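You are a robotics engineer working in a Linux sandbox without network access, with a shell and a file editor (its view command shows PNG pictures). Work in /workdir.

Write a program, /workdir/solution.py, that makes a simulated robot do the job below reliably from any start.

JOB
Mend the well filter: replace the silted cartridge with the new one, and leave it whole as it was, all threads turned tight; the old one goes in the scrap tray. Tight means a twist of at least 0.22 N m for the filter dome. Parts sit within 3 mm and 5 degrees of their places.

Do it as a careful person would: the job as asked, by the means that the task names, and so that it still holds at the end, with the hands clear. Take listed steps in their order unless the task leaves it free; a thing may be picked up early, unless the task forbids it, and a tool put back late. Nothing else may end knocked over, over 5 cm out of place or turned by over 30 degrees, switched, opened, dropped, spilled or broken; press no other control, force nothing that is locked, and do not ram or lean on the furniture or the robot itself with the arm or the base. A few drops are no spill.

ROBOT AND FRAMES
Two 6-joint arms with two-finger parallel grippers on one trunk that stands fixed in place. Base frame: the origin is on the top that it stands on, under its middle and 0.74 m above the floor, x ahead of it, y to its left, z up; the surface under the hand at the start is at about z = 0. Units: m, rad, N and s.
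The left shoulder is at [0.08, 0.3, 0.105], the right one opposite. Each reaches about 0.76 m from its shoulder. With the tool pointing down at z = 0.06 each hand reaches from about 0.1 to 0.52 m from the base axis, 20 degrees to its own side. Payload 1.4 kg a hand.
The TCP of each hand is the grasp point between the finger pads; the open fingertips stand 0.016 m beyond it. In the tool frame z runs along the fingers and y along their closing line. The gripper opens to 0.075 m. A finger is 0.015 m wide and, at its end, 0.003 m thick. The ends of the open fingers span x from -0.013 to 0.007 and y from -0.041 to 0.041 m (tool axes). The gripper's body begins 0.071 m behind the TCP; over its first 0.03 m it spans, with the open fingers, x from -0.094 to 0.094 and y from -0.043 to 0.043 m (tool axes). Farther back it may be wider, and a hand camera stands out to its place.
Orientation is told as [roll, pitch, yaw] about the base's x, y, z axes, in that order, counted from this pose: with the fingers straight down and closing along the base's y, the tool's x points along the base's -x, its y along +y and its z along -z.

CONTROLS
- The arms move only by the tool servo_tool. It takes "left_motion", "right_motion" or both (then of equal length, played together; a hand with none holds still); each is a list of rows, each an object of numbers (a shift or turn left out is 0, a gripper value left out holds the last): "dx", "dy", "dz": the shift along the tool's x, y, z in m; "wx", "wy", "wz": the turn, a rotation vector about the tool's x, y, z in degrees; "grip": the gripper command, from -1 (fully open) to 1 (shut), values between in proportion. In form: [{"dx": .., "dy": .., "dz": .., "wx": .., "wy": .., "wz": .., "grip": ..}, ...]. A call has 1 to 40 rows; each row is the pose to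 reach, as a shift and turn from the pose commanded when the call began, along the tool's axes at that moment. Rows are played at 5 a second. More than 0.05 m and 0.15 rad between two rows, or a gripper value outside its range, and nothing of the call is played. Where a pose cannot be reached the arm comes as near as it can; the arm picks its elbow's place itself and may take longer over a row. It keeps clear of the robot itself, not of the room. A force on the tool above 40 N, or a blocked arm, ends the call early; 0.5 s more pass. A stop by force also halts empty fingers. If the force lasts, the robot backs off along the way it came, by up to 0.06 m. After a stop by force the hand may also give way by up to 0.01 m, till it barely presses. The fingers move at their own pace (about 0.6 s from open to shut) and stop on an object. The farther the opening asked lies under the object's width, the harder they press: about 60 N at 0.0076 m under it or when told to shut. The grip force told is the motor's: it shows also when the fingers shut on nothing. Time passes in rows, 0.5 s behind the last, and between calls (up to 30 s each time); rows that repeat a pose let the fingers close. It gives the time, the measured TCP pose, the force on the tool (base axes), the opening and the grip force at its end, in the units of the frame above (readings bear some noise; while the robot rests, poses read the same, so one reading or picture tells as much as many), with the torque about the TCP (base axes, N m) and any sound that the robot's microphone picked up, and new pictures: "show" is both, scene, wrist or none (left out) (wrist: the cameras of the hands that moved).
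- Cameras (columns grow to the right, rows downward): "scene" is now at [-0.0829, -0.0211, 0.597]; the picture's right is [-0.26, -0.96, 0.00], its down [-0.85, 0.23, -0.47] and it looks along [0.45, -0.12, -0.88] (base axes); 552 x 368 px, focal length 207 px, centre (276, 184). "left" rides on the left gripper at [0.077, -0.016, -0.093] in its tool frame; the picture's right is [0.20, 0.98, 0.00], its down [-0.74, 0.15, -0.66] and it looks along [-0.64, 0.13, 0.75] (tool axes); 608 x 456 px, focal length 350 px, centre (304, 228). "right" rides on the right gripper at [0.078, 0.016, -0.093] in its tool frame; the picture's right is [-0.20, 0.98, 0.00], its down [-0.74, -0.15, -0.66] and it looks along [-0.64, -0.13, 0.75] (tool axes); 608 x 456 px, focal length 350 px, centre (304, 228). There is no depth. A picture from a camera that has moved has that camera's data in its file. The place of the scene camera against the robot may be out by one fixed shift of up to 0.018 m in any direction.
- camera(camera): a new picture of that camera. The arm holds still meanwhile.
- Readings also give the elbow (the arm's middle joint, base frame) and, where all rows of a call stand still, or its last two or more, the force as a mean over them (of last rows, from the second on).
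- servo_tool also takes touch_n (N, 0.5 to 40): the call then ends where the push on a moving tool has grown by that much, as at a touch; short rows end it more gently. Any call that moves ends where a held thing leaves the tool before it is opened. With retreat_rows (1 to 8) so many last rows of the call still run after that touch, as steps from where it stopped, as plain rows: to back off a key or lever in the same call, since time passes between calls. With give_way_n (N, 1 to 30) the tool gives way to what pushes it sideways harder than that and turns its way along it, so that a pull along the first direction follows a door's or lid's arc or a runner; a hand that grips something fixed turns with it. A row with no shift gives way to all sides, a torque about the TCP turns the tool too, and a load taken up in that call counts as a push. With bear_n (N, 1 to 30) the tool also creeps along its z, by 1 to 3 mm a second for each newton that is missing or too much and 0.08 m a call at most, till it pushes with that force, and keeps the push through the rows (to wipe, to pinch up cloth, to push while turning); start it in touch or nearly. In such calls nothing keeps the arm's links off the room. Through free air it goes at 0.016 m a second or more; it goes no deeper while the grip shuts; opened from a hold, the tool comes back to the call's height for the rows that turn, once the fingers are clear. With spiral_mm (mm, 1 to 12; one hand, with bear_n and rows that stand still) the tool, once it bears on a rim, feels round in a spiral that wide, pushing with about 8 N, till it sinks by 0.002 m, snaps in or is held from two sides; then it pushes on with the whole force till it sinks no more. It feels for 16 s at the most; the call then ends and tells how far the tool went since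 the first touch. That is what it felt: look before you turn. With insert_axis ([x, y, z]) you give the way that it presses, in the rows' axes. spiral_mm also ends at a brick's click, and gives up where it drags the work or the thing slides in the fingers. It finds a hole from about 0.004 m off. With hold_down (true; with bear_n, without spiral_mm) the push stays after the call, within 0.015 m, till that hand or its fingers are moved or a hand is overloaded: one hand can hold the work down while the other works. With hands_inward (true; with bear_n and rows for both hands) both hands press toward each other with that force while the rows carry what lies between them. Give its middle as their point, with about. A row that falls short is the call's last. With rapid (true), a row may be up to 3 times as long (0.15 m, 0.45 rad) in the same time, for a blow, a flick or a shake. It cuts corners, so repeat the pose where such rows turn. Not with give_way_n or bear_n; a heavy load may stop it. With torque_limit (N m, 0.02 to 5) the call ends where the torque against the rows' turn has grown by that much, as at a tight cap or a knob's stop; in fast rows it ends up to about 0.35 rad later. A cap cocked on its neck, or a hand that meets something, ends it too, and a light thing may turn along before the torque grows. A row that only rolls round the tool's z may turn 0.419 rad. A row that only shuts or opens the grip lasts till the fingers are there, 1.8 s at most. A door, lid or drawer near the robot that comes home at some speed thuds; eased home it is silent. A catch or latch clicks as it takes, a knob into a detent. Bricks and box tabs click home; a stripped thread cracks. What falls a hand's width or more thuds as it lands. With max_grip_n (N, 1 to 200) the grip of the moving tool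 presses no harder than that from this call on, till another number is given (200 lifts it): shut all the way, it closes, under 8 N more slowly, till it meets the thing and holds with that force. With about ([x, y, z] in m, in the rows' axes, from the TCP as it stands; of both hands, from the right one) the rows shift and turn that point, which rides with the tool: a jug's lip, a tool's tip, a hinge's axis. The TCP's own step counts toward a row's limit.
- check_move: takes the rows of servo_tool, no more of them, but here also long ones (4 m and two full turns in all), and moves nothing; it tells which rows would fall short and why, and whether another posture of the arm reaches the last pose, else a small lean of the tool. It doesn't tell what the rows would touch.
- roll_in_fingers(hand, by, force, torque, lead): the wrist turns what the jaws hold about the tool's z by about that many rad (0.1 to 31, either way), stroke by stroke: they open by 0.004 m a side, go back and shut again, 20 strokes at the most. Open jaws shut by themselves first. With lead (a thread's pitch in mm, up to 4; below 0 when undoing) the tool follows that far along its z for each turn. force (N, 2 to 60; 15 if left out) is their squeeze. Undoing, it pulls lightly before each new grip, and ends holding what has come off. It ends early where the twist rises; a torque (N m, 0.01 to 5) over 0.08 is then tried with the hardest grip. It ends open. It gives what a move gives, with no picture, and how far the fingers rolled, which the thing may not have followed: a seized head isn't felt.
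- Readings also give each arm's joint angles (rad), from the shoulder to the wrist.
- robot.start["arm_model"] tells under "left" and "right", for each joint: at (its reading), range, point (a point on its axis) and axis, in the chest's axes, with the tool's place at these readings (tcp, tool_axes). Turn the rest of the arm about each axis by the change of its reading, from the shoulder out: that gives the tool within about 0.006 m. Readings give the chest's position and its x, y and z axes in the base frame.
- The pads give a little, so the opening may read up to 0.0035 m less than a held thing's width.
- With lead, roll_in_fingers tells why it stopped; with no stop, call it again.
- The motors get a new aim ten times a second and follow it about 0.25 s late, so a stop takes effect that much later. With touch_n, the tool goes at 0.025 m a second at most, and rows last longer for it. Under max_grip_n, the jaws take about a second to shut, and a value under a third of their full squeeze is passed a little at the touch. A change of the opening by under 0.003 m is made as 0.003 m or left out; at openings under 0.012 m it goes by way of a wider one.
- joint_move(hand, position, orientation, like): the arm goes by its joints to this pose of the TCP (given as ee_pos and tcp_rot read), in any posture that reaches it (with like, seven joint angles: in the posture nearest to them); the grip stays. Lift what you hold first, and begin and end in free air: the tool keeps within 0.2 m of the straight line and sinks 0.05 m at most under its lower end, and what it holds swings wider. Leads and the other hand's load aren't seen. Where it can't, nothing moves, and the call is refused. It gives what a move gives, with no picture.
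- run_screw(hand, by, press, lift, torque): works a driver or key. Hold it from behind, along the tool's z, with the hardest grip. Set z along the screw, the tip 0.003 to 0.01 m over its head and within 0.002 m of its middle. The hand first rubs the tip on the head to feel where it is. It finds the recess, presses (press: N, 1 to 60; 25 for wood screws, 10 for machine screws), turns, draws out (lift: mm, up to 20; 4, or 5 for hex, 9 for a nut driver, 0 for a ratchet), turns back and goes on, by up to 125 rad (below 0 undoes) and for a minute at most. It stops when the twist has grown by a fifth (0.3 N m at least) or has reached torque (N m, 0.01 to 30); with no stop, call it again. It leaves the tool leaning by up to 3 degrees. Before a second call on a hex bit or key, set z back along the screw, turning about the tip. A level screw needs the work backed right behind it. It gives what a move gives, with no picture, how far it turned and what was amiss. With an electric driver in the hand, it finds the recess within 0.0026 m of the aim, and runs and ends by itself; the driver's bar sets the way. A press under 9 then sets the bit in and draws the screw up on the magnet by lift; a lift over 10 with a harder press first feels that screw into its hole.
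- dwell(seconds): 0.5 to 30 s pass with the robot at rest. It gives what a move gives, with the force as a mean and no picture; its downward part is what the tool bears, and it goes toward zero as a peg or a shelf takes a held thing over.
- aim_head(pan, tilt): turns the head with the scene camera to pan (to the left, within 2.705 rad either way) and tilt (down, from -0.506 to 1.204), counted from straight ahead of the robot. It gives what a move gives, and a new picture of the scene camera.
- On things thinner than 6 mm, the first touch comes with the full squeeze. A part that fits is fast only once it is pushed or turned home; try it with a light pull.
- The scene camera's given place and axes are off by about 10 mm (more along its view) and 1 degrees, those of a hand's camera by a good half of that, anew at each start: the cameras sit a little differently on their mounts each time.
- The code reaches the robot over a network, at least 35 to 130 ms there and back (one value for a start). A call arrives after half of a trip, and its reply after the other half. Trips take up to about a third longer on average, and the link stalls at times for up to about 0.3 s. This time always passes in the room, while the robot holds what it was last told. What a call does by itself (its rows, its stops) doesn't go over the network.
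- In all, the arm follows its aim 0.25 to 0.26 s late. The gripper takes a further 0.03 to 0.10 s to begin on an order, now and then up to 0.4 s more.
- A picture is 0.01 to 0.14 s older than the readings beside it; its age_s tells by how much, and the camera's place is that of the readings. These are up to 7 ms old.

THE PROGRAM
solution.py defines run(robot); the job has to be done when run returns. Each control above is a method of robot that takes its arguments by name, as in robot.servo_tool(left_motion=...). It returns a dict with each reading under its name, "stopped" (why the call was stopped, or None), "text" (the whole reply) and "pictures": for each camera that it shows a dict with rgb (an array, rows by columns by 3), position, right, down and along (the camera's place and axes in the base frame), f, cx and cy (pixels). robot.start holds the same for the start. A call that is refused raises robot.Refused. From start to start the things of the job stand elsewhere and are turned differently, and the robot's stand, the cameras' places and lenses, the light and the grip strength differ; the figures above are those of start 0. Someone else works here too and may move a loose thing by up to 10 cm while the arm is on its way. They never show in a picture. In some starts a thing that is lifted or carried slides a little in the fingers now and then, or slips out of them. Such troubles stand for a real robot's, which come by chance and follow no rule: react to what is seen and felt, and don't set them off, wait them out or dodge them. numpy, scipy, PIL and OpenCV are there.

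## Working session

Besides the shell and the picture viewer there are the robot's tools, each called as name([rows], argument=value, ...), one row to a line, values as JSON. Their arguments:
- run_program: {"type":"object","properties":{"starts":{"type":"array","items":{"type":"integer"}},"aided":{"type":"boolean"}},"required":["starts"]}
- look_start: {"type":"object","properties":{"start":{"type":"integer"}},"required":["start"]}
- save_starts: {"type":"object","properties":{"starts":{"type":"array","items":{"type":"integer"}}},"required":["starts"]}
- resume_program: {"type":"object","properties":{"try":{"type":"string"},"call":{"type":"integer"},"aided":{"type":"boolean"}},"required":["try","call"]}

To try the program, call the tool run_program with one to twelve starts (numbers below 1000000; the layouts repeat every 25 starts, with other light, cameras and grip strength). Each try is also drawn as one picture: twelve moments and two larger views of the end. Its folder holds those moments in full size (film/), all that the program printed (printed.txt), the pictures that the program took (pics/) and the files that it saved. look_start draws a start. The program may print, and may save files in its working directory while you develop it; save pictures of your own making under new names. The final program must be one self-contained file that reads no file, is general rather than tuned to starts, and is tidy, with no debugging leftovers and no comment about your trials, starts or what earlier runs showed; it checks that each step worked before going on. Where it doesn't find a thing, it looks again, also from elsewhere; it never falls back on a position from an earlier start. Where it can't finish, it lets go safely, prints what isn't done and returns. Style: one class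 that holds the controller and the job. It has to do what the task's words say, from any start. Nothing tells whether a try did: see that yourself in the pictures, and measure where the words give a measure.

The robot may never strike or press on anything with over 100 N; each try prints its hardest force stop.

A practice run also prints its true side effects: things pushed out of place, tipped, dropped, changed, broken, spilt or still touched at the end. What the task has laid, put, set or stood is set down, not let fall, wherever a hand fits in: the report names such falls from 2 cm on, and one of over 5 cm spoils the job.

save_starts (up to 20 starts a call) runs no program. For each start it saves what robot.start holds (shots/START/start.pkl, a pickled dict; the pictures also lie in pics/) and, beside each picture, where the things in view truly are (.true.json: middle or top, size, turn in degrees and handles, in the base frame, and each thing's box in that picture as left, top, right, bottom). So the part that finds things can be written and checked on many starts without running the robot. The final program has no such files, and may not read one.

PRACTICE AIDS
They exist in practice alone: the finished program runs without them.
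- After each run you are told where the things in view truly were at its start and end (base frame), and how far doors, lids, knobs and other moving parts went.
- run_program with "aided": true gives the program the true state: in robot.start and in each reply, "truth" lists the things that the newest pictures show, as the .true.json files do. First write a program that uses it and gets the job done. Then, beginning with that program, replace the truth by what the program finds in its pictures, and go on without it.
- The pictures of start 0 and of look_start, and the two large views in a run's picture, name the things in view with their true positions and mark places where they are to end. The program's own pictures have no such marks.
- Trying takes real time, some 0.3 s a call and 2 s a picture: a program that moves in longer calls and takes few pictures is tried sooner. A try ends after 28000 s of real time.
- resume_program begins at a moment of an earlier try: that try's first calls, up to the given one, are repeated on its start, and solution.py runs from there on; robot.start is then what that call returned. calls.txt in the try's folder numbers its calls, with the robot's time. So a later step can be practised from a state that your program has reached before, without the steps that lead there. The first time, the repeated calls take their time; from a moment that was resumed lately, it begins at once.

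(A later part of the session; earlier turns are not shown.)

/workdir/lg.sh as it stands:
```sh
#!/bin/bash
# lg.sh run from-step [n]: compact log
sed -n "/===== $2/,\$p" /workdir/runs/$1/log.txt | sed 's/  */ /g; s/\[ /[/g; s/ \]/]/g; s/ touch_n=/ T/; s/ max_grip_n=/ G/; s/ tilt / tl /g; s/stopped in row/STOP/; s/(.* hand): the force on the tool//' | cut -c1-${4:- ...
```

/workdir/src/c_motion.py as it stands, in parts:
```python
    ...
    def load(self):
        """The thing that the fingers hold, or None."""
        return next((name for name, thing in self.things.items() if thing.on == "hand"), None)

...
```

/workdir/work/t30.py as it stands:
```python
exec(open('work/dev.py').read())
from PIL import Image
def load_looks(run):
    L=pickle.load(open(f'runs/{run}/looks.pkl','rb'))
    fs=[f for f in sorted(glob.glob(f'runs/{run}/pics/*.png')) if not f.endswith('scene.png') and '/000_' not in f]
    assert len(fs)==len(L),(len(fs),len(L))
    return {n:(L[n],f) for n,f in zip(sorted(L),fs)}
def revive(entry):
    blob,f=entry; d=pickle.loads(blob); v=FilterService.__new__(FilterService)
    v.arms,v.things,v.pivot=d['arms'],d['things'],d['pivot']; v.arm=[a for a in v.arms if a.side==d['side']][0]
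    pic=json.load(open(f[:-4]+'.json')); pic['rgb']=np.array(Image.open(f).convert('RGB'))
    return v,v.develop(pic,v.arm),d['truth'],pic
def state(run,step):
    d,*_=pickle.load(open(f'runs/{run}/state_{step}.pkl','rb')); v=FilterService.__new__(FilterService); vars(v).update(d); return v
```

```bash
cd /workdir && for s in 114 104; do echo "#### $s"; ./lg.sh 031_start$s refit_the_screen 75 200; done; cat runs/031_start114/printed.txt; ls runs/031_start114 | grep -v fit0
```

```text
#### 114
210 ===== refit_the_screen
210 TAKE screen @[242.5 -165.2 40.] [531s]
210 plan -> (right 0.175 1.252)
211 t=370 r n=13 [-75.6 182.8 110.9] yaw 71 tl 9.8 F [1 1 2] Mz 0.03 w 0.0748 
212 search screen hand 0.98 [-68.8 215. 0.] 0
212 fit True {'filter': 0.0, 'screen': 0.66, 'bung': 0.82} tool [-0.1 0.2 0.1] moved [0.2 -2.8 -0.] err[0.8 -1.3 -0.5] tl 0.0/0
213 t=372 r n=2 [-66.1 211.1 89.3] yaw 72 tl 9.7 F [-1 -6 -2] Mz 0.05 w 0.0748 
213 GRASP screen @[173.9 47. 50.] [538s]
214 t=374 r n=7 T10 [-67.2 212.5 70.3] yaw 72 tl 10.1 F [2 -1 3] Mz 0.07 w 0.0748 
215 t=376 r n=7 T10 [-69.3 212.5 49.7] yaw 72 tl 10.0 F [1 -1 2] Mz 0.05 w 0.0748 
216 t=376 r n=1 [-68.7 212.5 50.1] yaw 72 tl 9.8 F [-3 -6 -2] Mz -0.07 w 0.0748 
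217 t=378 r n=4 G50 [-68.9 212.2 50.2] yaw 72 tl 9.7 F [-3 -6 0] Mz -0.08 w 0.0552 
218 t=379 r n=3 [-68.2 212.3 55.8] yaw 72 tl 9.7 F [0 1 -5] Mz -0.06 w 0.0552 <scre err[2.6 -1.3 1.] tl 0.1/0>
219 t=380 r n=4 [-69. 212. 65.9] yaw 72 tl 9.6 F [0 0 -4] Mz -0.07 w 0.0552 <scre err[1.7 -0.6 0.2] tl 0.1/0>
220 t=382 r n=3 [-69.9 212.5 74.8] yaw 72 tl 9.7 F [1 1 -4] Mz -0.04 w 0.0552 <scre err[0.8 -1.1 0.] tl 0.1/0>
220 INSERT screen @[242.5 -165.2 40.] [551s]
220 BRING screen @[242.5 -165.2 40.] [551s]
221 inhand screen 0.24 slid [-2.9 0. 0.5] -0.1 was err[0.8 -1.1 0.] tl 0.1/0 now err[1.8 1.8 0.] tl 0.2/0
222 t=387 r n=18 [-3. -2.2 160.6] yaw 36 tl 9.6 F [4 3 3] Mz -0.02 w 0.0552 <scre err[-0.3 -0.6 -2.2] tl 0.0/0>
223 inhand screen 0.26 slid [0. -0. 0.1] 0.0 was err[-0.3 -0.6 -2.2] tl 0.0/0 now err[-0.3 -0.6 -2.2] tl 0.0/0
223 bring -> (0.637 shot)
223 LOWER screen @[242.5 -165.2 40.] 0.637 [572s]
224 t=390 r n=2 [-2. -1.1 154.4] yaw 37 tl 10.0 F [4 0 1] Mz -0.04 w 0.0552 <scre err[-0.2 0.5 -1.4] tl 0.4/0>
225 t=391 r n=2 [-2.9 -0.2 154.5] yaw 37 tl 10.1 F [3 1 -1] Mz -0.02 w 0.0552 <scre err[-0.1 0.5 -1.3] tl 0.5/1>
226 t=392 r n=2 [-4.2 -2.8 155.5] yaw 36 tl 10.4 F [2 3 1] Mz -0.05 w 0.0552 <scre err[0.7 -1.1 -1.3] tl 0.8/1>
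227 t=393 r n=2 [-3.2 -2.7 156.] yaw 36 tl 10.6 F [-4 -1 -5] Mz -0.07 w 0.0552 <scre err[0.8 -1. -1.8] tl 0.9/1>
228 t=394 r n=2 [-3.3 -2.3 155.7] yaw 36 tl 10.4 F [-3 -2 -3] Mz -0.04 w 0.0552 <scre err[0.7 -0.6 -2.1] tl 0.8/1>
229 t=395 r n=4 T10 [-3.8 -1.5 144.] yaw 37 tl 9.9 F [2 1 3] Mz -0.03 w 0.0552 <scre err[-0. 0.1 -1.8] tl 0.3/0>
230 t=396 r n=4 T10 [-2.9 -3.2 133.9] yaw 36 tl 10.0 F [3 3 2] Mz -0.09 w 0.0552 <scre err[0.9 -0.6 -1.9] tl 0.4/1>
231 t=398 r n=4 T10 [-3.4 -1.6 123.7] yaw 37 tl 10.3 F [5 1 2] Mz -0.05 w 0.0552 <scre err[0.5 0.2 -2.1] tl 0.7/1>
232 t=399 r n=4 T10 [-2.3 -1.4 112.3] yaw 36 tl 10.0 F [0 0 1] Mz -0.01 w 0.0552 <scre err[0.5 0.3 -1.5] tl 0.4/1>
233 t=400 r n=4 T10 [-2.3 -0.9 101.6] yaw 37 tl 9.5 F [-1 0 1] Mz -0.01 w 0.0552 <scre err[0.4 -0.3 -2.2] tl 0.1/0>
234 t=402 r n=4 T10 [-3. -1.6 90.] yaw 36 tl 9.4 F [1 0 2] Mz -0.01 w 0.0552 <scre err[0.6 -0.1 -1.9] tl 0.3/0>
235 t=403 r n=5 bear_n=8 [-3.1 -1.4 88.] yaw 37 tl 9.7 F [2 1 11] Mz 0.04 w 0.055 <scre err[0.6 0.1 -2.8] tl 0.1/0>
235 bear -> 0.002
235 LET_GO screen @[242.5 -165.2 40.] filter [601s]
236 t=405 r n=2 [-2.6 -1.3 86.7] yaw 37 tl 9.9 F [2 0 3] Mz -0.01 w 0.075 
237 t=407 r n=7 [-1.5 -0.5 105.8] yaw 37 tl 10.2 F [0 0 -3] Mz 0.01 w 0.075 
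238 t=409 r n=7 [-2.3 -1.8 126.2] yaw 36 tl 9.8 F [-1 0 -3] Mz -0.02 w 0.075 
239 t=410 r n=2 [-25.5 -20.7 145.8] yaw 36 tl 9.7 F [0 1 0] Mz -0.06 w 0.075 
240 fit True {'filter': 0.94, 'screen': 0.57, 'bung': 0.94} tool [-0.4 0.3 0.1] moved [-1.1 -0.7 -0.8] err[-0.3 -0.7 -1.3] tl 0.3/0
240 ===== refit_the_dome
240 TAKE dome @[242.5 -165.2 62.] [609s]
240 plan -> (right 0.384 -0.040)
241 t=413 r n=11 [77.1 -141.7 142.8] yaw -2 tl 21.8 F [0 0 2] Mz 0.04 w 0.075 
242 search dome hand 0.69 [105.8 -142.2 0.] -2
242 fit True {'filter': 0.0, 'dome': 0.91} tool [-0.1 -0.1 -0.3] moved [2.4 0.4 0.] err[-0.8 -1. -0.5] tl 0.0/0 dyaw 0 true 43
242 fit True {'filter': 0.0, 'dome': 0.93} tool [0. -0. 0.] moved [0. -0.1 0.] err[-0.8 -1. -0.5] tl 0.1/0 dyaw 1 true 43
243 t=415 r n=2 [107.1 -138.6 137.4] yaw -2 tl 22.0 F [-5 0 -3] Mz 0.09 w 0.075 
243 GRASP dome @[350.6 -307. 97.] [614s]
244 t=416 r n=5 T10 [109.2 -138.8 124.2] yaw -2 tl 22.1 F [0 -1 3] Mz 0.08 w 0.075 
245 t=418 r n=5 T10 [107.3 -138.8 108.] yaw -2 tl 21.9 F [3 0 2] Mz 0.05 w 0.075 
246 t=419 r n=4 T10 [108.6 -144.4 98.1] yaw -2 tl 22.0 F [-1 0 2] Mz -0.07 w 0.075 
247 t=420 r n=1 [108.6 -141.6 96.8] yaw -1 tl 21.8 F [2 -2 0] Mz 0.04 w 0.075 
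248 t=422 r n=4 G200 [108.2 -141.5 97.1] yaw -2 tl 22.2 F [5 1 2] Mz -0.05 w 0.0126 
249 t=423 r n=4 [108.1 -139.3 107.8] yaw -1 tl 21.7 F [-2 -1 -4] Mz 0.0 w 0.0126 <dome err[-1.3 -0.9 -0.7] tl 0.4/0 dyaw 1 true 43>
250 t=425 r n=5 [107.7 -141.3 121.] yaw -2 tl 22.3 F [-1 1 -5] Mz 0.01 w 0.0126 <dome err[-1.2 -1.8 -0.5] tl 0.2/0 dyaw 1 true 43>
250 INSERT dome @[242.5 -165.2 62.] [625s]
250 BRING dome @[242.5 -165.2 62.] [625s]
251 inhand dome 0.25 slid [-0.6 0.6 -1.] -0.0 was err[-1.2 -1.8 -0.5] tl 0.2/0 dyaw 1 true 43 now err[-0.9 -1.2 0.6] tl 0.2/0 dyaw 1 true 43
252 t=430 r n=17 [-3. -6.3 228.8] yaw 36 tl 22.0 F [4 1 3] Mz 0.02 w 0.0126 <dome err[-1. -1.3 0.4] tl 0.4/0 dyaw 0 true 81>
253 inhand dome 0.27 slid [0. -0. 0.6] -0.0 was err[-1. -1.3 0.4] tl 0.4/0 dyaw 0 true 81 now err[-0.8 -1.2 -0.1] tl 0.4/0 dyaw 0 true 81
253 bring -> (0.637 shot)
253 LOWER dome @[242.5 -165.2 62.] 0.637 [636s]
254 t=432 r n=2 [0.5 0.7 226.1] yaw 37 tl 22.1 F [-2 -2 -3] Mz 0.07 w 0.0126 <dome err[-0.5 0.2 -0.9] tl 0.1/0 dyaw 0 true 82>
255 t=433 r n=2 [1. 0.3 226.1] yaw 36 tl 22.1 F [-2 -2 -3] Mz 0.03 w 0.0126 <dome err[0.1 -0.2 -0.9] tl 0.1/0 dyaw -0 true 82>
256 t=434 r n=2 [0.4 0.8 226.2] yaw 36 tl 22.1 F [4 1 2] Mz 0.02 w 0.0126 <dome err[-0.6 0.3 -0.8] tl 0.1/0 dyaw -0 true 82>
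257 t=435 r n=2 [-0.4 -0.2 224.5] yaw 36 tl 22.0 F [2 2 3] Mz 0.02 w 0.0126 <dome err[-0.4 -0.8 -0.5] tl 0.2/0 dyaw -0 true 82>
258 t=436 r n=2 [0.2 -0.8 224.7] yaw 36 tl 22.0 F [-1 1 -3] Mz -0.01 w 0.0126 <dome err[-0.9 -1.2 -0.3] tl 0.2/0 dyaw 1 true 81>
259 t=437 r n=4 T10 [-1. -0.3 215.5] yaw 36 tl 22.0 F [3 2 3] Mz -0.04 w 0.0126 <dome err[-1.1 0.2 -0.5] tl 0.2/0 dyaw 1 true 81>
260 t=439 r n=5 T10 [1. 0.2 202.2] yaw 36 tl 22.0 F [4 3 3] Mz 0.01 w 0.0126 <dome err[-0.2 -0.2 -0.7] tl 0.3/0 dyaw 0 true 81>
261 t=440 r n=4 T10 [0.4 -1.4 191.9] yaw 37 tl 22.2 F [3 3 2] Mz -0.07 w 0.0126 <dome err[-0.5 -0.9 -0.1] tl 0.1/0 dyaw -0 true 82>
262 t=441 r n=4 T10 [1.1 -1. 180.6] yaw 36 tl 22.3 F [3 1 3] Mz 0.05 w 0.0126 <dome err[0.3 -0.5 -0.4] tl 0.1/0 dyaw -0 true 82>
263 t=443 r n=4 T10 [-0.3 -0.7 169.4] yaw 36 tl 22.2 F [4 2 2] Mz 0.05 w 0.0126 <dome err[-0.2 -0.1 -0.5] tl 0.1/0 dyaw -0 true 82>
264 t=444 r n=4 T10 [-0.2 0.3 158.6] yaw 36 tl 22.6 F [5 2 5] Mz 0.08 w 0.0126 <dome err[0.2 1. -0.3] tl 0.4/0 dyaw -0 true 82>
#### 104
207 ===== refit_the_screen
207 TAKE screen @[230. 217.2 40.] [557s]
207 plan -> (left 0.175 0.070)
208 t=381 l n=11 [91.9 100.6 112.7] yaw 4 tl 9.8 F [1 -1 3] Mz 0.06 w 0.0748 
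209 search screen hand 0.97 [122.7 103.2 0.] 0
209 fit True {'filter': 0.68, 'screen': 0.69, 'bung': 0.87} tool [0.3 -0.7 0.3] moved [-0.7 0.6 0.] err[-0.6 0.2 -0.5] tl 0.0/0
210 t=383 l n=2 [121.3 102.8 89.9] yaw 4 tl 9.6 F [-5 0 -3] Mz 0.01 w 0.0748 
210 GRASP screen @[352. 321. 50.] [568s]
211 t=385 l n=7 T10 [122.5 104.3 70.] yaw 4 tl 10.2 F [0 -1 2] Mz 0.06 w 0.0748 
212 t=387 l n=7 T10 [123.1 104.2 50.] yaw 4 tl 10.1 F [1 -1 3] Mz 0.04 w 0.0748 
213 t=387 l n=1 [122.7 103.3 49.4] yaw 4 tl 10.1 F [1 1 0] Mz 0.06 w 0.0748 
214 t=389 l n=4 G50 [122.6 103.3 49.4] yaw 4 tl 10.1 F [1 1 1] Mz 0.07 w 0.0556 
215 t=390 l n=4 [121.3 103.1 60.9] yaw 4 tl 9.8 F [0 0 -5] Mz 0.01 w 0.0556 <scre err[-1. -0. -0.] tl 0.3/0>
216 t=392 l n=5 [123.1 103. 73.4] yaw 4 tl 10.0 F [0 -1 -4] Mz 0.07 w 0.0556 <scre err[-1. 0.9 0.4] tl 0.3/0>
216 INSERT screen @[230. 217.2 40.] [579s]
216 BRING screen @[230. 217.2 40.] [579s]
217 inhand screen 0.28 slid [0.3 -0.5 -0.3] -0.0 was err[-1. 0.9 0.4] tl 0.3/0 now err[-1.3 0.4 0.7] tl 0.3/0
218 t=397 l n=15 [-0.1 0.5 158.1] yaw 4 tl 10.0 F [2 -2 2] Mz -0.06 w 0.0556 <scre err[-1. -0.3 -0.5] tl 0.6/0>
219 inhand screen 0.29 slid [0. -0. -0.1] -0.1 was err[-1. -0.3 -0.5] tl 0.6/0 now err[-1. -0.3 -0.5] tl 0.6/0
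219 bring -> (0.069 shot)
219 LOWER screen @[230. 217.2 40.] 0.069 [596s]
220 t=399 l n=2 [0.5 1.6 154.1] yaw 4 tl 10.6 F [2 -3 3] Mz 0.06 w 0.0556 <scre err[-1.3 -0.3 -0.6] tl 0.6/1>
221 t=400 l n=2 [0.4 0.8 153.6] yaw 4 tl 10.3 F [1 -2 2] Mz 0.04 w 0.0556 <scre err[-1.4 -0.2 -0.] tl 0.4/0>
222 t=401 l n=2 [-0.4 -0.7 153.8] yaw 3 tl 10.4 F [-1 3 -4] Mz 0.0 w 0.0556 <scre err[-2.1 -0.7 0.1] tl 0.5/0>
223 t=402 l n=2 [0.6 -0.1 154.2] yaw 3 tl 10.4 F [-3 0 -5] Mz 0.06 w 0.0556 <scre err[-1.1 -0.1 -0.5] tl 0.5/1>
224 t=404 l n=4 T10 [0.5 0.4 143.4] yaw 3 tl 10.4 F [2 -2 3] Mz 0.01 w 0.0556 <scre err[-1.3 -0.6 -0.2] tl 0.5/0>
225 t=405 l n=4 T10 [0.8 -0.2 132.4] yaw 3 tl 10.4 F [2 -1 2] Mz 0.02 w 0.0556 <scre err[-2. -0.1 -0.2] tl 0.5/0>
226 t=406 l n=4 T10 [0.7 -0.3 122.2] yaw 4 tl 10.1 F [2 0 2] Mz 0.0 w 0.0556 <scre err[-2.1 -0.2 -0.5] tl 0.2/0>
227 t=408 l n=4 T10 [1.2 0.5 110.4] yaw 4 tl 9.9 F [2 -2 2] Mz 0.02 w 0.0556 <scre err[-1.8 -0.4 -0.2] tl 0.1/0>
228 t=409 l n=4 T10 [0.7 -0.6 100.6] yaw 5 tl 9.9 F [1 1 3] Mz -0.06 w 0.0556 <scre err[-2.2 -0.6 -0.1] tl 0.3/0>
229 t=411 l n=4 T10 [1. -0.5 88.7] yaw 4 tl 9.9 F [0 0 2] Mz 0.07 w 0.0556 <scre err[-1.9 -0.4 -0.9] tl 0.1/0>
230 t=412 l n=5 bear_n=8 [0.8 -0.1 88.4] yaw 4 tl 10.0 F [2 -2 12] Mz 0.07 w 0.0556 <scre err[-2.1 -0. -1.2] tl 0.1/0>
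230 bear -> 0.000
230 LET_GO screen @[230. 217.2 40.] filter [626s]
231 t=413 l n=2 [2.8 -0.7 86.3] yaw 4 tl 10.0 F [-3 1 -3] Mz 0.05 w 0.0752 
232 t=415 l n=7 [3.5 -1.4 106.] yaw 4 tl 10.4 F [-1 0 -4] Mz 0.09 w 0.0752 
233 t=417 l n=7 [2.2 -0.3 125.7] yaw 4 tl 10.0 F [0 0 -4] Mz 0.07 w 0.0752 
234 t=418 l n=2 [-27.1 -1.6 146.1] yaw 3 tl 10.3 F [1 1 -2] Mz -0.04 w 0.0752 
235 fit True {'filter': 0.89, 'screen': 0.69, 'bung': 0.9} tool [-0.5 0.6 -0.2] moved [0.8 -0.6 0.1] err[-1.3 -0.5 -0.4] tl 0.3/0
235 ===== refit_the_dome
235 TAKE dome @[230. 217.2 62.] [635s]
235 plan -> (left 0.384 -1.018)
236 t=426 l n=18 [-18.5 -160. 141.] yaw -58 tl 21.3 F [3 -5 2] Mz 0.09 w 0.0752 
237 search dome hand 0.69 [-0.1 -184.4 0.] -58
237 fit True {'filter': 0.0, 'dome': 0.89} tool [0. 0.1 -0.3] moved [0.4 -0.8 0.] err[-1.9 -0.4 -0.5] tl 0.0/0 dyaw -0 true 81
237 fit True {'filter': 0.0, 'dome': 0.89} tool [-0. -0. 0.] moved [-0. -0.1 -0.] err[-1.9 -0.5 -0.5] tl 0.1/0 dyaw -0 true 81
238 t=427 l n=2 [0.6 -184.9 137.9] yaw -58 tl 22.0 F [-3 3 -3] Mz 0.09 w 0.0752 
238 GRASP dome @[230.4 32.1 97.] [646s]
239 t=429 l n=5 T10 [0.8 -184.5 124.2] yaw -59 tl 21.7 F [0 -2 2] Mz 0.09 w 0.0752 
240 t=431 l n=5 T10 [0.4 -185.8 110.] yaw -58 tl 22.1 F [2 -3 3] Mz -0.11 w 0.0752 
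241 t=432 l n=5 T10 [0.6 -185.5 98.4] yaw -58 tl 22.3 F [1 1 3] Mz -0.06 w 0.0752 
242 t=433 l n=1 [0.8 -186.1 97.4] yaw -59 tl 22.2 F [0 0 2] Mz 0.1 w 0.0752 
243 t=435 l n=4 G200 [0.5 -186.3 96.5] yaw -59 tl 22.1 F [-2 3 2] Mz 0.05 w 0.0124 
244 t=436 l n=3 [0.1 -185.5 103.5] yaw -59 tl 21.7 F [-1 2 -4] Mz 0.08 w 0.0124 <dome err[-1.6 -0.4 0.5] tl 0.3/0 dyaw -1 true 81>
245 t=437 l n=4 [1.1 -186. 111.3] yaw -59 tl 21.8 F [0 0 -4] Mz 0.05 w 0.0124 <dome err[-1.5 0. 0.3] tl 0.2/0 dyaw -1 true 81>
246 t=439 l n=4 [-0.1 -185.8 120.7] yaw -59 tl 22.2 F [1 0 -4] Mz 0.03 w 0.0124 <dome err[-1.4 0.8 0.7] tl 0.2/0 dyaw -1 true 81>
246 INSERT dome @[230. 217.2 62.] [656s]
246 BRING dome @[230. 217.2 62.] [656s]
247 inhand dome 0.26 slid [-0.6 -0.6 0.3] 0.4 was err[-1.4 0.8 0.7] tl 0.2/0 dyaw -1 true 81 now err[-1.8 0.2 0.6] tl 0.2/0 dyaw -1 true 81
248 t=444 l n=18 [-0.4 1.3 229.5] yaw -26 tl 22.5 F [2 -2 3] Mz 0.03 w 0.0124 <dome err[0.1 -0.8 -0.6] tl 0.1/0 dyaw -1 true 114>
249 inhand dome 0.26 slid [0. 0. 0.1] -0.0 was err[0.1 -0.8 -0.6] tl 0.1/0 dyaw -1 true 114 now err[0.1 -0.8 -0.6] tl 0.1/0 dyaw -1 true 114
249 bring -> (-0.454 shot)
249 LOWER dome @[230. 217.2 62.] -0.454 [666s]
250 t=446 l n=2 [0.2 -0.2 226.3] yaw -26 tl 22.4 F [0 1 2] Mz -0.03 w 0.0124 <dome err[-0.4 -1.4 -0.9] tl 0.2/0 dyaw -0 true 114>
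251 t=447 l n=2 [0.8 -0.4 226.] yaw -26 tl 22.5 F [0 0 1] Mz -0.05 w 0.0124 <dome err[0.4 -0.7 -0.2] tl 0.3/0 dyaw -0 true 114>
252 t=448 l n=2 [0.4 -0.4 226.1] yaw -26 tl 22.6 F [2 -1 3] Mz -0.03 w 0.0124 <dome err[0.1 -0.7 -0.1] tl 0.4/1 dyaw -1 true 115>
253 t=449 l n=2 [0.8 0.1 226.1] yaw -25 tl 22.5 F [1 -2 1] Mz -0.01 w 0.0124 <dome err[0.4 -0.2 -0.1] tl 0.3/1 dyaw -1 true 115>
254 t=450 l n=4 T10 [-0.4 0.2 214.] yaw -26 tl 22.4 F [2 0 2] Mz -0.02 w 0.0124 <dome err[0. -1.1 -0.1] tl 0.3/0 dyaw -1 true 115>
255 t=452 l n=4 T10 [1.2 -0.3 204.5] yaw -25 tl 22.2 F [1 -2 2] Mz -0.03 w 0.0124 <dome err[0.6 -0.5 -0.7] tl 0.3/0 dyaw -1 true 115>
256 t=453 l n=5 T10 [0.3 -0. 192.7] yaw -25 tl 22.8 F [2 -1 2] Mz 0.0 w 0.0124 <dome err[0.1 -0.4 -0.5] tl 0.5/1 dyaw -1 true 115>
257 t=455 l n=4 T10 [0.6 0.7 180.5] yaw -26 tl 22.2 F [2 0 3] Mz 0.01 w 0.0124 <dome err[0. -1.1 -0.6] tl 0.2/0 dyaw -1 true 114>
258 t=456 l n=4 T10 [1.2 0.3 169.6] yaw -26 tl 22.6 F [2 -2 2] Mz 0.0 w 0.0124 <dome err[-0.1 0.3 -0.6] tl 0.2/0 dyaw -0 true 114>
259 t=458 l n=4 T10 [-0.1 -0.5 159.8] yaw -26 tl 22.3 F [0 1 2] Mz -0.07 w 0.0124 <dome err[-0.6 -0.6 -0.4] tl 0.1/0 dyaw -0 true 114>
260 t=459 l n=5 bear_n=8 [0.5 -1.1 157.2] yaw -26 tl 22.7 F [-4 5 0] Mz -0.12 w 0.0124 <dome err[0.4 -1.3 -2.] tl 0.4/0 dyaw -0 true 114>
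260 bear -> 0.003
calls 344 real 894
calls.txt
film
film.png
log.txt
looks.pkl
moves.pkl
pics
printed.txt
solution.py
state_fit_the_new_cartridge.pkl
state_refit_the_dome.pkl
state_refit_the_screen.pkl
state_scrap_the_old_cartridge.pkl
state_set_the_dome_aside.pkl
state_set_the_screen_aside.pkl
state_survey_the_bench.pkl
state_tighten_the_dome.pkl
state_unscrew_the_dome.pkl
```

```bash
cd /workdir && cat > work/t60.py <<'E'
exec(open('work/dev.py').read())
import sys
for run in sorted(glob.glob('runs/'+sys.argv[1]+'*')):
    out=[]
    try:
        d,n,T0,tr0=pickle.load(open(run+'/state_set_the_screen_aside.pkl','rb'))
        c0=T0[:3,3]
        for st in ('set_the_screen_aside','refit_the_screen','refit_the_dome','tighten_the_dome'):
            d,n,T0,tr=pickle.load(open(run+f'/state_{st}.pkl','rb'))
            f=lambda k: np.round((np.array(tr[k]['centre'])-c0)*1e3,1) if k in tr else None
            out.append(f"{st[:3]}{st[-4:]} scr{f('wire screen')[:2] if st!='refit_the_screen' else f('new cartridge')[:2]}")
        out.append(f"bung {f('sealing bung')} dome {f('filter dome')}")
    except Exception as e: out.append(repr(e)[:40])
    print(run[5:],*out)
E
python work/t60.py 031; python work/t60.py 028; cat work/dev.py; tail -5 runs/031_start114/calls.txt; ls runs/031_start114/film
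```

```text
031_start100 setside scr[ 1. -1.] refreen scr[0. 0.] refdome scr[0. 0.] tigdome scr[0. 0.] bung [  1.   0. 106.] dome [  0.   0. 111.]
031_start101 FileNotFoundError(2, 'No such file or di
031_start102 setside scr[2. 0.] refreen scr[-1.  0.] refdome scr[ 1. -1.] tigdome scr[ 1. -1.] bung [  1.   0. 106.] dome [  0.   0. 111.]
031_start103 setside scr[0. 0.] refreen scr[0. 0.] refdome scr[1. 1.] tigdome scr[1. 1.] bung [  0.   1. 106.] dome [  0.   0. 111.]
031_start104 setside scr[0. 0.] refreen scr[0. 0.] refdome scr[2. 0.] tigdome scr[2. 0.] bung [  1.   0. 106.] dome [  0.   0. 111.]
031_start110 setside scr[0. 0.] refreen scr[0. 0.] refdome scr[1. 1.] tigdome scr[1. 1.] bung [  1.   0. 106.] dome [  0.   0. 111.]
031_start113 setside scr[0. 0.] refreen scr[0. 0.] refdome scr[ 0. -1.] tigdome scr[ 0. -1.] bung [  0.   0. 106.] dome [  0.   0. 111.]
031_start114 setside scr[ 2. -1.] refreen scr[0. 1.] refdome scr[-1.  0.] tigdome scr[-1.  0.] bung [ -1.   0. 106.] dome [  0.   0. 111.]
031_start115 setside scr[1. 0.] refreen scr[0. 0.] refdome scr[1. 1.] tigdome scr[1. 1.] bung [  1.   1. 106.] dome [  0.   0. 111.]
031_start116 setside scr[ 0. -2.] refreen scr[0. 0.] refdome scr[1. 1.] tigdome scr[1. 1.] bung [  0.   1. 106.] dome [  0.   0. 111.]
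031_start121 setside scr[0. 0.] refreen scr[0. 1.] refdome scr[2. 1.] tigdome scr[2. 1.] bung [  1.   0. 106.] dome [  0.   0. 111.]
031_start122 setside scr[1. 0.] refreen scr[1. 0.] refdome scr[ 1. -1.] tigdome scr[ 1. -1.] bung [  0.  -1. 106.] dome [  0.   0. 111.]
028_start77 setside scr[1. 0.] refreen scr[0. 0.] refdome scr[0. 1.] tigdome scr[0. 1.] bung [  0.   1. 106.] dome [  0.   0. 111.]
028_start78 setside scr[0. 0.] refreen scr[ 0. -1.] refdome scr[ 0. -1.] FileNotFoundError(2, 'No such file or di
028_start79 setside scr[0. 0.] refreen scr[1. 0.] refdome scr[2. 0.] tigdome scr[2. 0.] bung [  1.   1. 106.] dome [  0.   0. 111.]
028_start82 setside scr[1. 1.] refreen scr[1. 0.] refdome scr[0. 0.] tigdome scr[0. 0.] bung [  0.   0. 106.] dome [  0.   0. 111.]
028_start85 setside scr[0. 0.] refreen scr[0. 0.] refdome scr[1. 0.] tigdome scr[1. 0.] bung [  0.   0. 106.] dome [  0.   0. 111.]
028_start88 setside scr[-1. -1.] FileNotFoundError(2, 'No such file or di
028_start89 setside scr[1. 2.] refreen scr[0. 0.] refdome scr[1. 1.] tigdome scr[1. 1.] bung [  1.   1. 106.] dome [  0.   0. 111.]
028_start90 setside scr[0. 0.] refreen scr[-1.  1.] refdome scr[1. 1.] tigdome scr[1. 1.] bung [  1.   0. 106.] dome [  0.   0. 111.]
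028_start91 setside scr[ 0. -1.] refreen scr[1. 0.] refdome scr[ 1. -1.] tigdome scr[ 2. -1.] bung [  1.  -1. 106.] dome [  0.   0. 111.]
028_start96 setside scr[0. 0.] refreen scr[0. 0.] refdome scr[1. 0.] tigdome scr[1. 0.] bung [  0.   0. 106.] dome [  0.   0. 111.]
028_start97 setside scr[0. 0.] refreen scr[0. 0.] refdome scr[0. 2.] tigdome scr[0. 1.] bung [  0.   0. 106.] dome [  0.   0. 111.]
028_start99 setside scr[0. 0.] refreen scr[0. 0.] refdome scr[ 0. -1.] tigdome scr[ 0. -1.] bung [  0.  -1. 106.] dome [  0.   0. 111.]
import pickle,json,glob,time,sys,os
src=''.join(open(f).read() for f in sorted(glob.glob('/workdir/src/*.py')))
exec(compile(src,'src','exec'))
np.set_printoptions(suppress=True,linewidth=170,precision=3)
def shot_start(s):
    st=pickle.load(open(f'shots/{s}/start.pkl','rb'))
    T={t['name']:t for f in glob.glob(f'shots/{s}/pics/*.true.json') for t in json.load(open(f))['things']}
    return st,T
def mosaic(ims,cols,f='work/a.png',sc=1):
    h=max(i.shape[0] for i in ims); w=max(i.shape[1] for i in ims)
    ims=[cv2.copyMakeBorder(i,0,h-i.shape[0],0,w-i.shape[1],cv2.BORDER_CONSTANT) for i in ims]
    ims=ims+[0*ims[0]]*(-len(ims)%cols); M=np.vstack([np.hstack(ims[i:i+cols]) for i in range(0,len(ims),cols)])[...,::-1]
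    cv2.imwrite(f,cv2.resize(M,None,fx=sc,fy=sc,interpolation=cv2.INTER_AREA))
def draw(v,shot,name,place,im,col=(255,0,0),sc=1):
    _,px,_=v.project(shot,SHAPES[name],(np.linalg.inv(v.camera(shot))@place)[None])
    for p in px[0]:
        if abs(p).max()<3000: cv2.circle(im,((p+0.5)*sc-0.5).round().astype(int),0 if sc==1 else 1,col,-1)
FIXED=np.array([1e-5]*6)
def replay(n):
    """service, log entries and true camera poses (board frame) of a multi-view run"""
    h,O,yaw,L,ps=pickle.load(open(f'work/ba_{n}.pkl','rb')); s=int(n.split('start')[1]) if 'start' in n else 0
    st,_=shot_start(s%25); v=FilterService(Record(start=st)); v.arm=[a for a in v.arms if a.side==h][0]
    v.frame=np.linalg.inv(upright(O,yaw)); v.note('filter',np.eye(4))
    C=[v.frame@framed(c,R.T) for c,R in ps]
    v.arm.mount=np.linalg.inv(v.reading(L[0],h))@framed(L[0]['pictures'][h]['position'],[L[0]['pictures'][h][a] for a in('right','down','along')])
    return v,L,C
def zoom(v,shot,rgb,names,centre,half=110,sc=4):
    view=np.linalg.inv(v.camera(shot)); m=v.pixels(shot,apply(view,np.array([centre]))[0]); o=m-half
    im=cv2.warpAffine(rgb,np.array([[sc,0,-o[0]*sc],[0,sc,-o[1]*sc]]),(2*half*sc,)*2,flags=cv2.INTER_CUBIC); im=(255*(im/255.)**0.7).astype(np.uint8)
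    B=[(n,view@v.where(n)) for n in v.things]+[('finger',view@v.tool(shot.arm)@f) for f in v.fingers(shot.arm)]
    for n,p in B:
        if n not in names: continue
        seen,px,_=[a[0] for a in v.project(shot,SHAPES[n],p[None])]
        for u in (px[v.in_sight(shot,seen,px,B)]-o)*sc: cv2.circle(im,u.round().astype(int),1,(255,0,0),-1)
    return im
340 614.5 s servo_tool
341 614.6 s camera
342 615.7 s servo_tool
343 616.9 s servo_tool
344 621.9 s servo_tool
00_0s.png
01_11s.png
02_38s.png
03_77s.png
04_112s.png
05_151s.png
06_184s.png
07_228s.png
08_286s.png
09_402s.png
10_495s.png
11_622s.png
```

```bash
cd /workdir && cat work/t35.py; ./lg.sh 031_start122 scrap_the_old 70 200 | grep -v " n=[0-9]* T10"; ./lg.sh 031_start102 survey 600 200 | grep -i "=====\|again\|TAKE\|PARK\|INSERT\|False\|FREE\|CALIB"; cat runs/031_start102/printed.txt
```

```text
exec(open('work/t30.py').read())
for s in eval(sys.argv[1]):
    st,T=shot_start(s); v=FilterService(Record(start=st))
    for a in v.arms: a.q=a.rest=v.posture(a,v.hovering(a),lean=25*DEG)
    P=lambda n:upright([*T[n]['centre'][:2],0],T[n]['yaw']*DEG)
    v.note('filter',P('filter dome')); v.pivot=v.where('filter')[:3,3]
    for n,t in ('tray','scrap tray'),('leaflet','leaflet'),('new cartridge','new cartridge'):
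        if t in T: v.note(n,P(t))
    if 'new cartridge' not in v.things or 'tray' not in v.things: print(s,'missing'); continue
    v.arm=v.nearest_arm(); v.overviews=[None]; v.bare=lambda *a:True; v.overlook=lambda:None; v.pick_out=lambda *a:None
    out=[]; t0=time.time()
    def mv(n,target,on=None):
        try: a,t,h=v.plan(n,target); out.append(f"{n[:3]} {a.side[0]} t{t/DEG:.0f} s{wrap(h-v.bearing(a,v.where(n)[:3,3]))/DEG:.0f} r{norm((target[:3,3]-a.points[0])[:2]):.2f}"); v.arm=a
        except RuntimeError as e: out.append(f"{n[:3]} FAIL")
        v.set_on(n,upright(target[:3,3],v.bearing(v.arm,target[:3,3])),on)
    v.set_on('dome',upright(v.pivot+THREAD_START*UP,v.bearing(v.arm,v.pivot)),'filter'); mv('dome',v.parking('dome'))
    v.note('screen',pose(SEATS['screen']*UP),'filter'); v.note('bung',pose(SEATS['bung']*UP),'screen'); mv('screen',v.parking('screen'))
    v.note('old cartridge',pose(SEATS['old cartridge']*UP),'filter'); mv('old cartridge',v.tray_floor(),'tray')
    mv('new cartridge',v.seat('new cartridge'),'filter')
    mv('screen',v.seat('screen'),'filter'); mv('dome',v.seat('dome'),'filter')
    print(s,' | '.join(out),f"{time.time()-t0:.0f}s",flush=True)
138 ===== scrap_the_old_cartridge
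138 SCRAP_PLACE [369s]
138 plan -> (right 0.279 1.298)
139 t=259 l n=14 [167.5 166.2 209.3] yaw -0 tl 16.9 F [-7 0 -5] Mz -0.05 w 0.0749 
139 CALIBRATE [375s]
140 t=264 r n=23 [-18.5 -69.6 200.3] yaw 75 tl 14.8 F [0 0 2] Mz -0.01 w 0.0749 
141 fit True {'finger': 0.94} tool [-0. 0. -0.] moved 
141 search filter hand 0.7 [18.8 33.8 0.] -89
141 fit True {'filter': 0.94, 'old ca': 0.86} tool [-5.1 9.5 -5.4] moved [0. 0. 0.] 
142 t=267 r n=13 [29. -63.1 179.6] yaw 113 tl 18.6 F [-5 -8 -6] Mz -0.03 w 0.0749 
143 fit True {'filter': 0.9, 'old ca': 0.82} tool [-0.5 1.2 0.6] moved [0. 0. 0.] 
144 t=270 r n=10 [46.2 -36.6 177.4] yaw 144 tl 20.2 F [4 7 3] Mz 0.02 w 0.0749 
145 fit True {'filter': 0.88, 'old ca': 0.82} tool [1.3 0. -0.7] moved [0. 0. 0.] 
146 t=274 r n=17 [-17.8 -65.5 179.6] yaw 74 tl 25.4 F [1 0 -3] Mz 0.05 w 0.0749 
147 fit True {'filter': 0.92, 'old ca': 0.9} tool [-0.1 0.1 -0.2] moved [0. 0. 0.] 
148 t=278 r n=12 [-59.7 -39.8 178.8] yaw 35 tl 16.3 F [2 6 1] Mz 0.04 w 0.0749 
149 fit True {'filter': 0.93, 'old ca': 0.83} tool [0.8 -0.4 -0.9] moved [0. 0. 0.] 
150 t=281 r n=10 [-58.4 -3. 184.8] yaw 5 tl 18.2 F [2 4 4] Mz -0.02 w 0.0749 
151 fit True {'filter': 0.91, 'old ca': 0.9} tool [-0.9 0.5 0.1] moved [0. 0. 0.] 
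152 t=285 r n=17 [-11.3 -41.7 187.5] yaw 74 tl 23.5 F [2 8 4] Mz -0.03 w 0.0749 
153 fit True {'filter': 0.89, 'old ca': 0.9} tool [-0.9 0. -0.3] moved [0. 0. 0.] 
154 t=290 r n=22 [54.2 -377.5 141.7] yaw 17 tl 8.3 F [4 2 2] Mz 0.09 w 0.0749 
155 search tray hand 0.39 [31.8 -393.5 0.] 91
155 fit False {'filter': 0.0, 'tray': 0.33} tool [0. 0. 0.] moved [0. 0. 0.] err[17. -3.3 -0.5] tl 0.0/0 dyaw 2 true 0
156 t=292 r n=8 [43.5 -359.5 150.7] yaw 46 tl 8.4 F [-1 0 -1] Mz -0.08 w 0.0749 
157 search tray hand 0.43 [29. -374.2 0.] 89
157 fit False {'filter': 0.9, 'tray': 0.0} tool [0. 0. 0.] moved [0. 0. 0.] err[14.2 16. -0.5] tl 0.0/0 dyaw 0 true 0
158 t=296 r n=13 [55.9 -396.4 153.8] yaw -12 tl 8.7 F [1 1 1] Mz 0.1 w 0.0749 
159 search tray hand 0.4 [26.2 -418.2 0.] 89
159 fit False {'filter': 0.0, 'tray': 0.02} tool [0. 0. 0.] moved [0. 0. 0.] err[11.5 -28. -0.5] tl 0.0/0 dyaw 0 true 0
159 FIND tray [425s]
160 search tray scene 0.48 [12.5 -390.8 0.] 89
160 plan -> (right 0.384 1.297)
161 t=302 r n=8 [51.2 -379.3 139.4] yaw 16 tl 7.8 F [5 2 3] Mz -0.06 w 0.0749 
162 search tray hand 0.39 [31.8 -390.8 0.] 89
162 fit False {'filter': 0.0, 'tray': 0.3} tool [0. 0. 0.] moved [0. 0. 0.] err[17. -0.5 -0.5] tl 0.0/0 dyaw 0 true 0
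163 t=305 r n=8 [42.1 -362.3 149.3] yaw 45 tl 7.5 F [4 2 3] Mz -0.09 w 0.0749 
164 search tray hand 0.44 [29. -374.2 0.] 89
164 fit False {'filter': 0.68, 'tray': 0.0} tool [0. 0. 0.] moved [0. 0. 0.] err[14.2 16. -0.5] tl 0.0/0 dyaw 0 true 0
165 t=308 r n=12 [51.6 -400.4 149.7] yaw -13 tl 7.8 F [5 2 2] Mz 0.06 w 0.0749 
166 search tray hand 0.39 [29. -393.5 0.] 89
166 fit False {'filter': 0.0, 'tray': 0.3} tool [0. 0. 0.] moved [0. 0. 0.] err[14.2 -3.3 -0.5] tl 0.0/0 dyaw 0 true 0
166 FIND tray [449s]
167 search tray scene 0.48 [12.5 -390.8 0.] 89
167 plan -> (right 0.384 1.297)
168 t=315 r n=8 [53.7 -376.1 139.4] yaw 17 tl 8.1 F [4 1 2] Mz -0.04 w 0.0749 
169 search tray hand 0.38 [29. -393.5 0.] 89
169 fit False {'filter': 0.0, 'tray': 0.34} tool [0. 0. 0.] moved [0. 0. 0.] err[14.2 -3.3 -0.5] tl 0.0/0 dyaw 0 true 0
170 t=317 r n=8 [41.9 -359.9 150.4] yaw 45 tl 7.7 F [5 1 3] Mz -0.09 w 0.0749 
171 search tray hand 0.43 [29. -374.2 0.] 88
171 fit False {'filter': 0.79, 'tray': 0.0} tool [0. 0. 0.] moved [0. 0. 0.] err[14.2 16. -0.5] tl 0.0/0 dyaw -1 true 0
172 t=321 r n=12 [55. -398.4 148.8] yaw -12 tl 8.3 F [0 1 0] Mz 0.04 w 0.0749 
173 search tray hand 0.4 [26.2 -418.2 0.] 87
173 fit False {'filter': 0.0, 'tray': 0.0} tool [0. 0. 0.] moved [0. 0. 0.] err[11.5 -28. -0.5] tl 0.0/0 dyaw -2 true 0
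173 FIND tray [472s]
174 search tray scene 0.48 [12.5 -390.8 0.] 89
174 FREE_HAND [476s]
175 t=325 r n=2 [55. -398.4 148.8] yaw -12 tl 8.3 F [0 0 -1] Mz 0.02 w 0.0749 
176 t=326 r n=2 [55.7 -398.7 177.] yaw -12 tl 9.1 F [-5 0 -3] Mz 0.04 w 0.0749 
176 SCRAP_PLACE [480s]
176 plan -> (right 0.384 1.297)
177 t=330 r n=9 [50.9 -378.9 141.7] yaw 17 tl 7.4 F [4 2 3] Mz -0.08 w 0.0749 
178 search tray hand 0.39 [29. -393.5 0.] 91
178 fit False {'filter': 0.0, 'tray': 0.37} tool [0. 0. 0.] moved [0. 0. 0.] err[14.2 -3.3 -0.5] tl 0.0/0 dyaw 2 true 0
179 t=332 r n=8 [41. -361.2 151.2] yaw 45 tl 6.9 F [2 0 0] Mz -0.07 w 0.0749 
180 search tray hand 0.43 [26.2 -374.2 0.] 89
180 fit True {'filter': 0.75, 'tray': 0.5} tool [7.5 -0. 3.7] moved [-8.5 0. -0.] err[3. 16. -0.5] tl 0.0/0 dyaw 1 true 0
180 scrap_place -> @[218.1 -199.8 4.]
180 TAKE old cartridge @[218.1 -199.8 4.] [490s]
180 plan -> (right 0.384 1.297)
0 ===== survey_the_bench
6 CALIBRATE [19s]
23 ===== unscrew_the_dome
87 ===== set_the_dome_aside
88 parking -> @[141.2 2.2 0.]
88 TAKE dome @[141.2 2.2 0.] [266s]
102 PARK dome @[141.2 2.2 0.] [297s]
117 ===== set_the_screen_aside
118 parking -> @[-71.9 -123.5 0.]
118 TAKE screen @[-71.9 -123.5 0.] [339s]
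131 PARK screen @[-71.9 -123.5 0.] [384s]
145 ===== scrap_the_old_cartridge
148 TAKE old cartridge @[446.7 -449.2 4.] [443s]
160 PARK old cartridge @[446.7 -449.2 4.] [480s]
179 ===== fit_the_new_cartridge
179 TAKE new cartridge @[210.2 -210.5 28.] [533s]
194 INSERT new cartridge @[210.2 -210.5 28.] [560s]
211 ===== refit_the_screen
211 TAKE screen @[210.2 -210.5 40.] [605s]
221 INSERT screen @[210.2 -210.5 40.] [633s]
240 ===== refit_the_dome
240 TAKE dome @[210.2 -210.5 62.] [694s]
251 INSERT dome @[210.2 -210.5 62.] [717s]
268 ===== tighten_the_dome
391 FREE_HAND [1085s]
calls 394 real 1090
```

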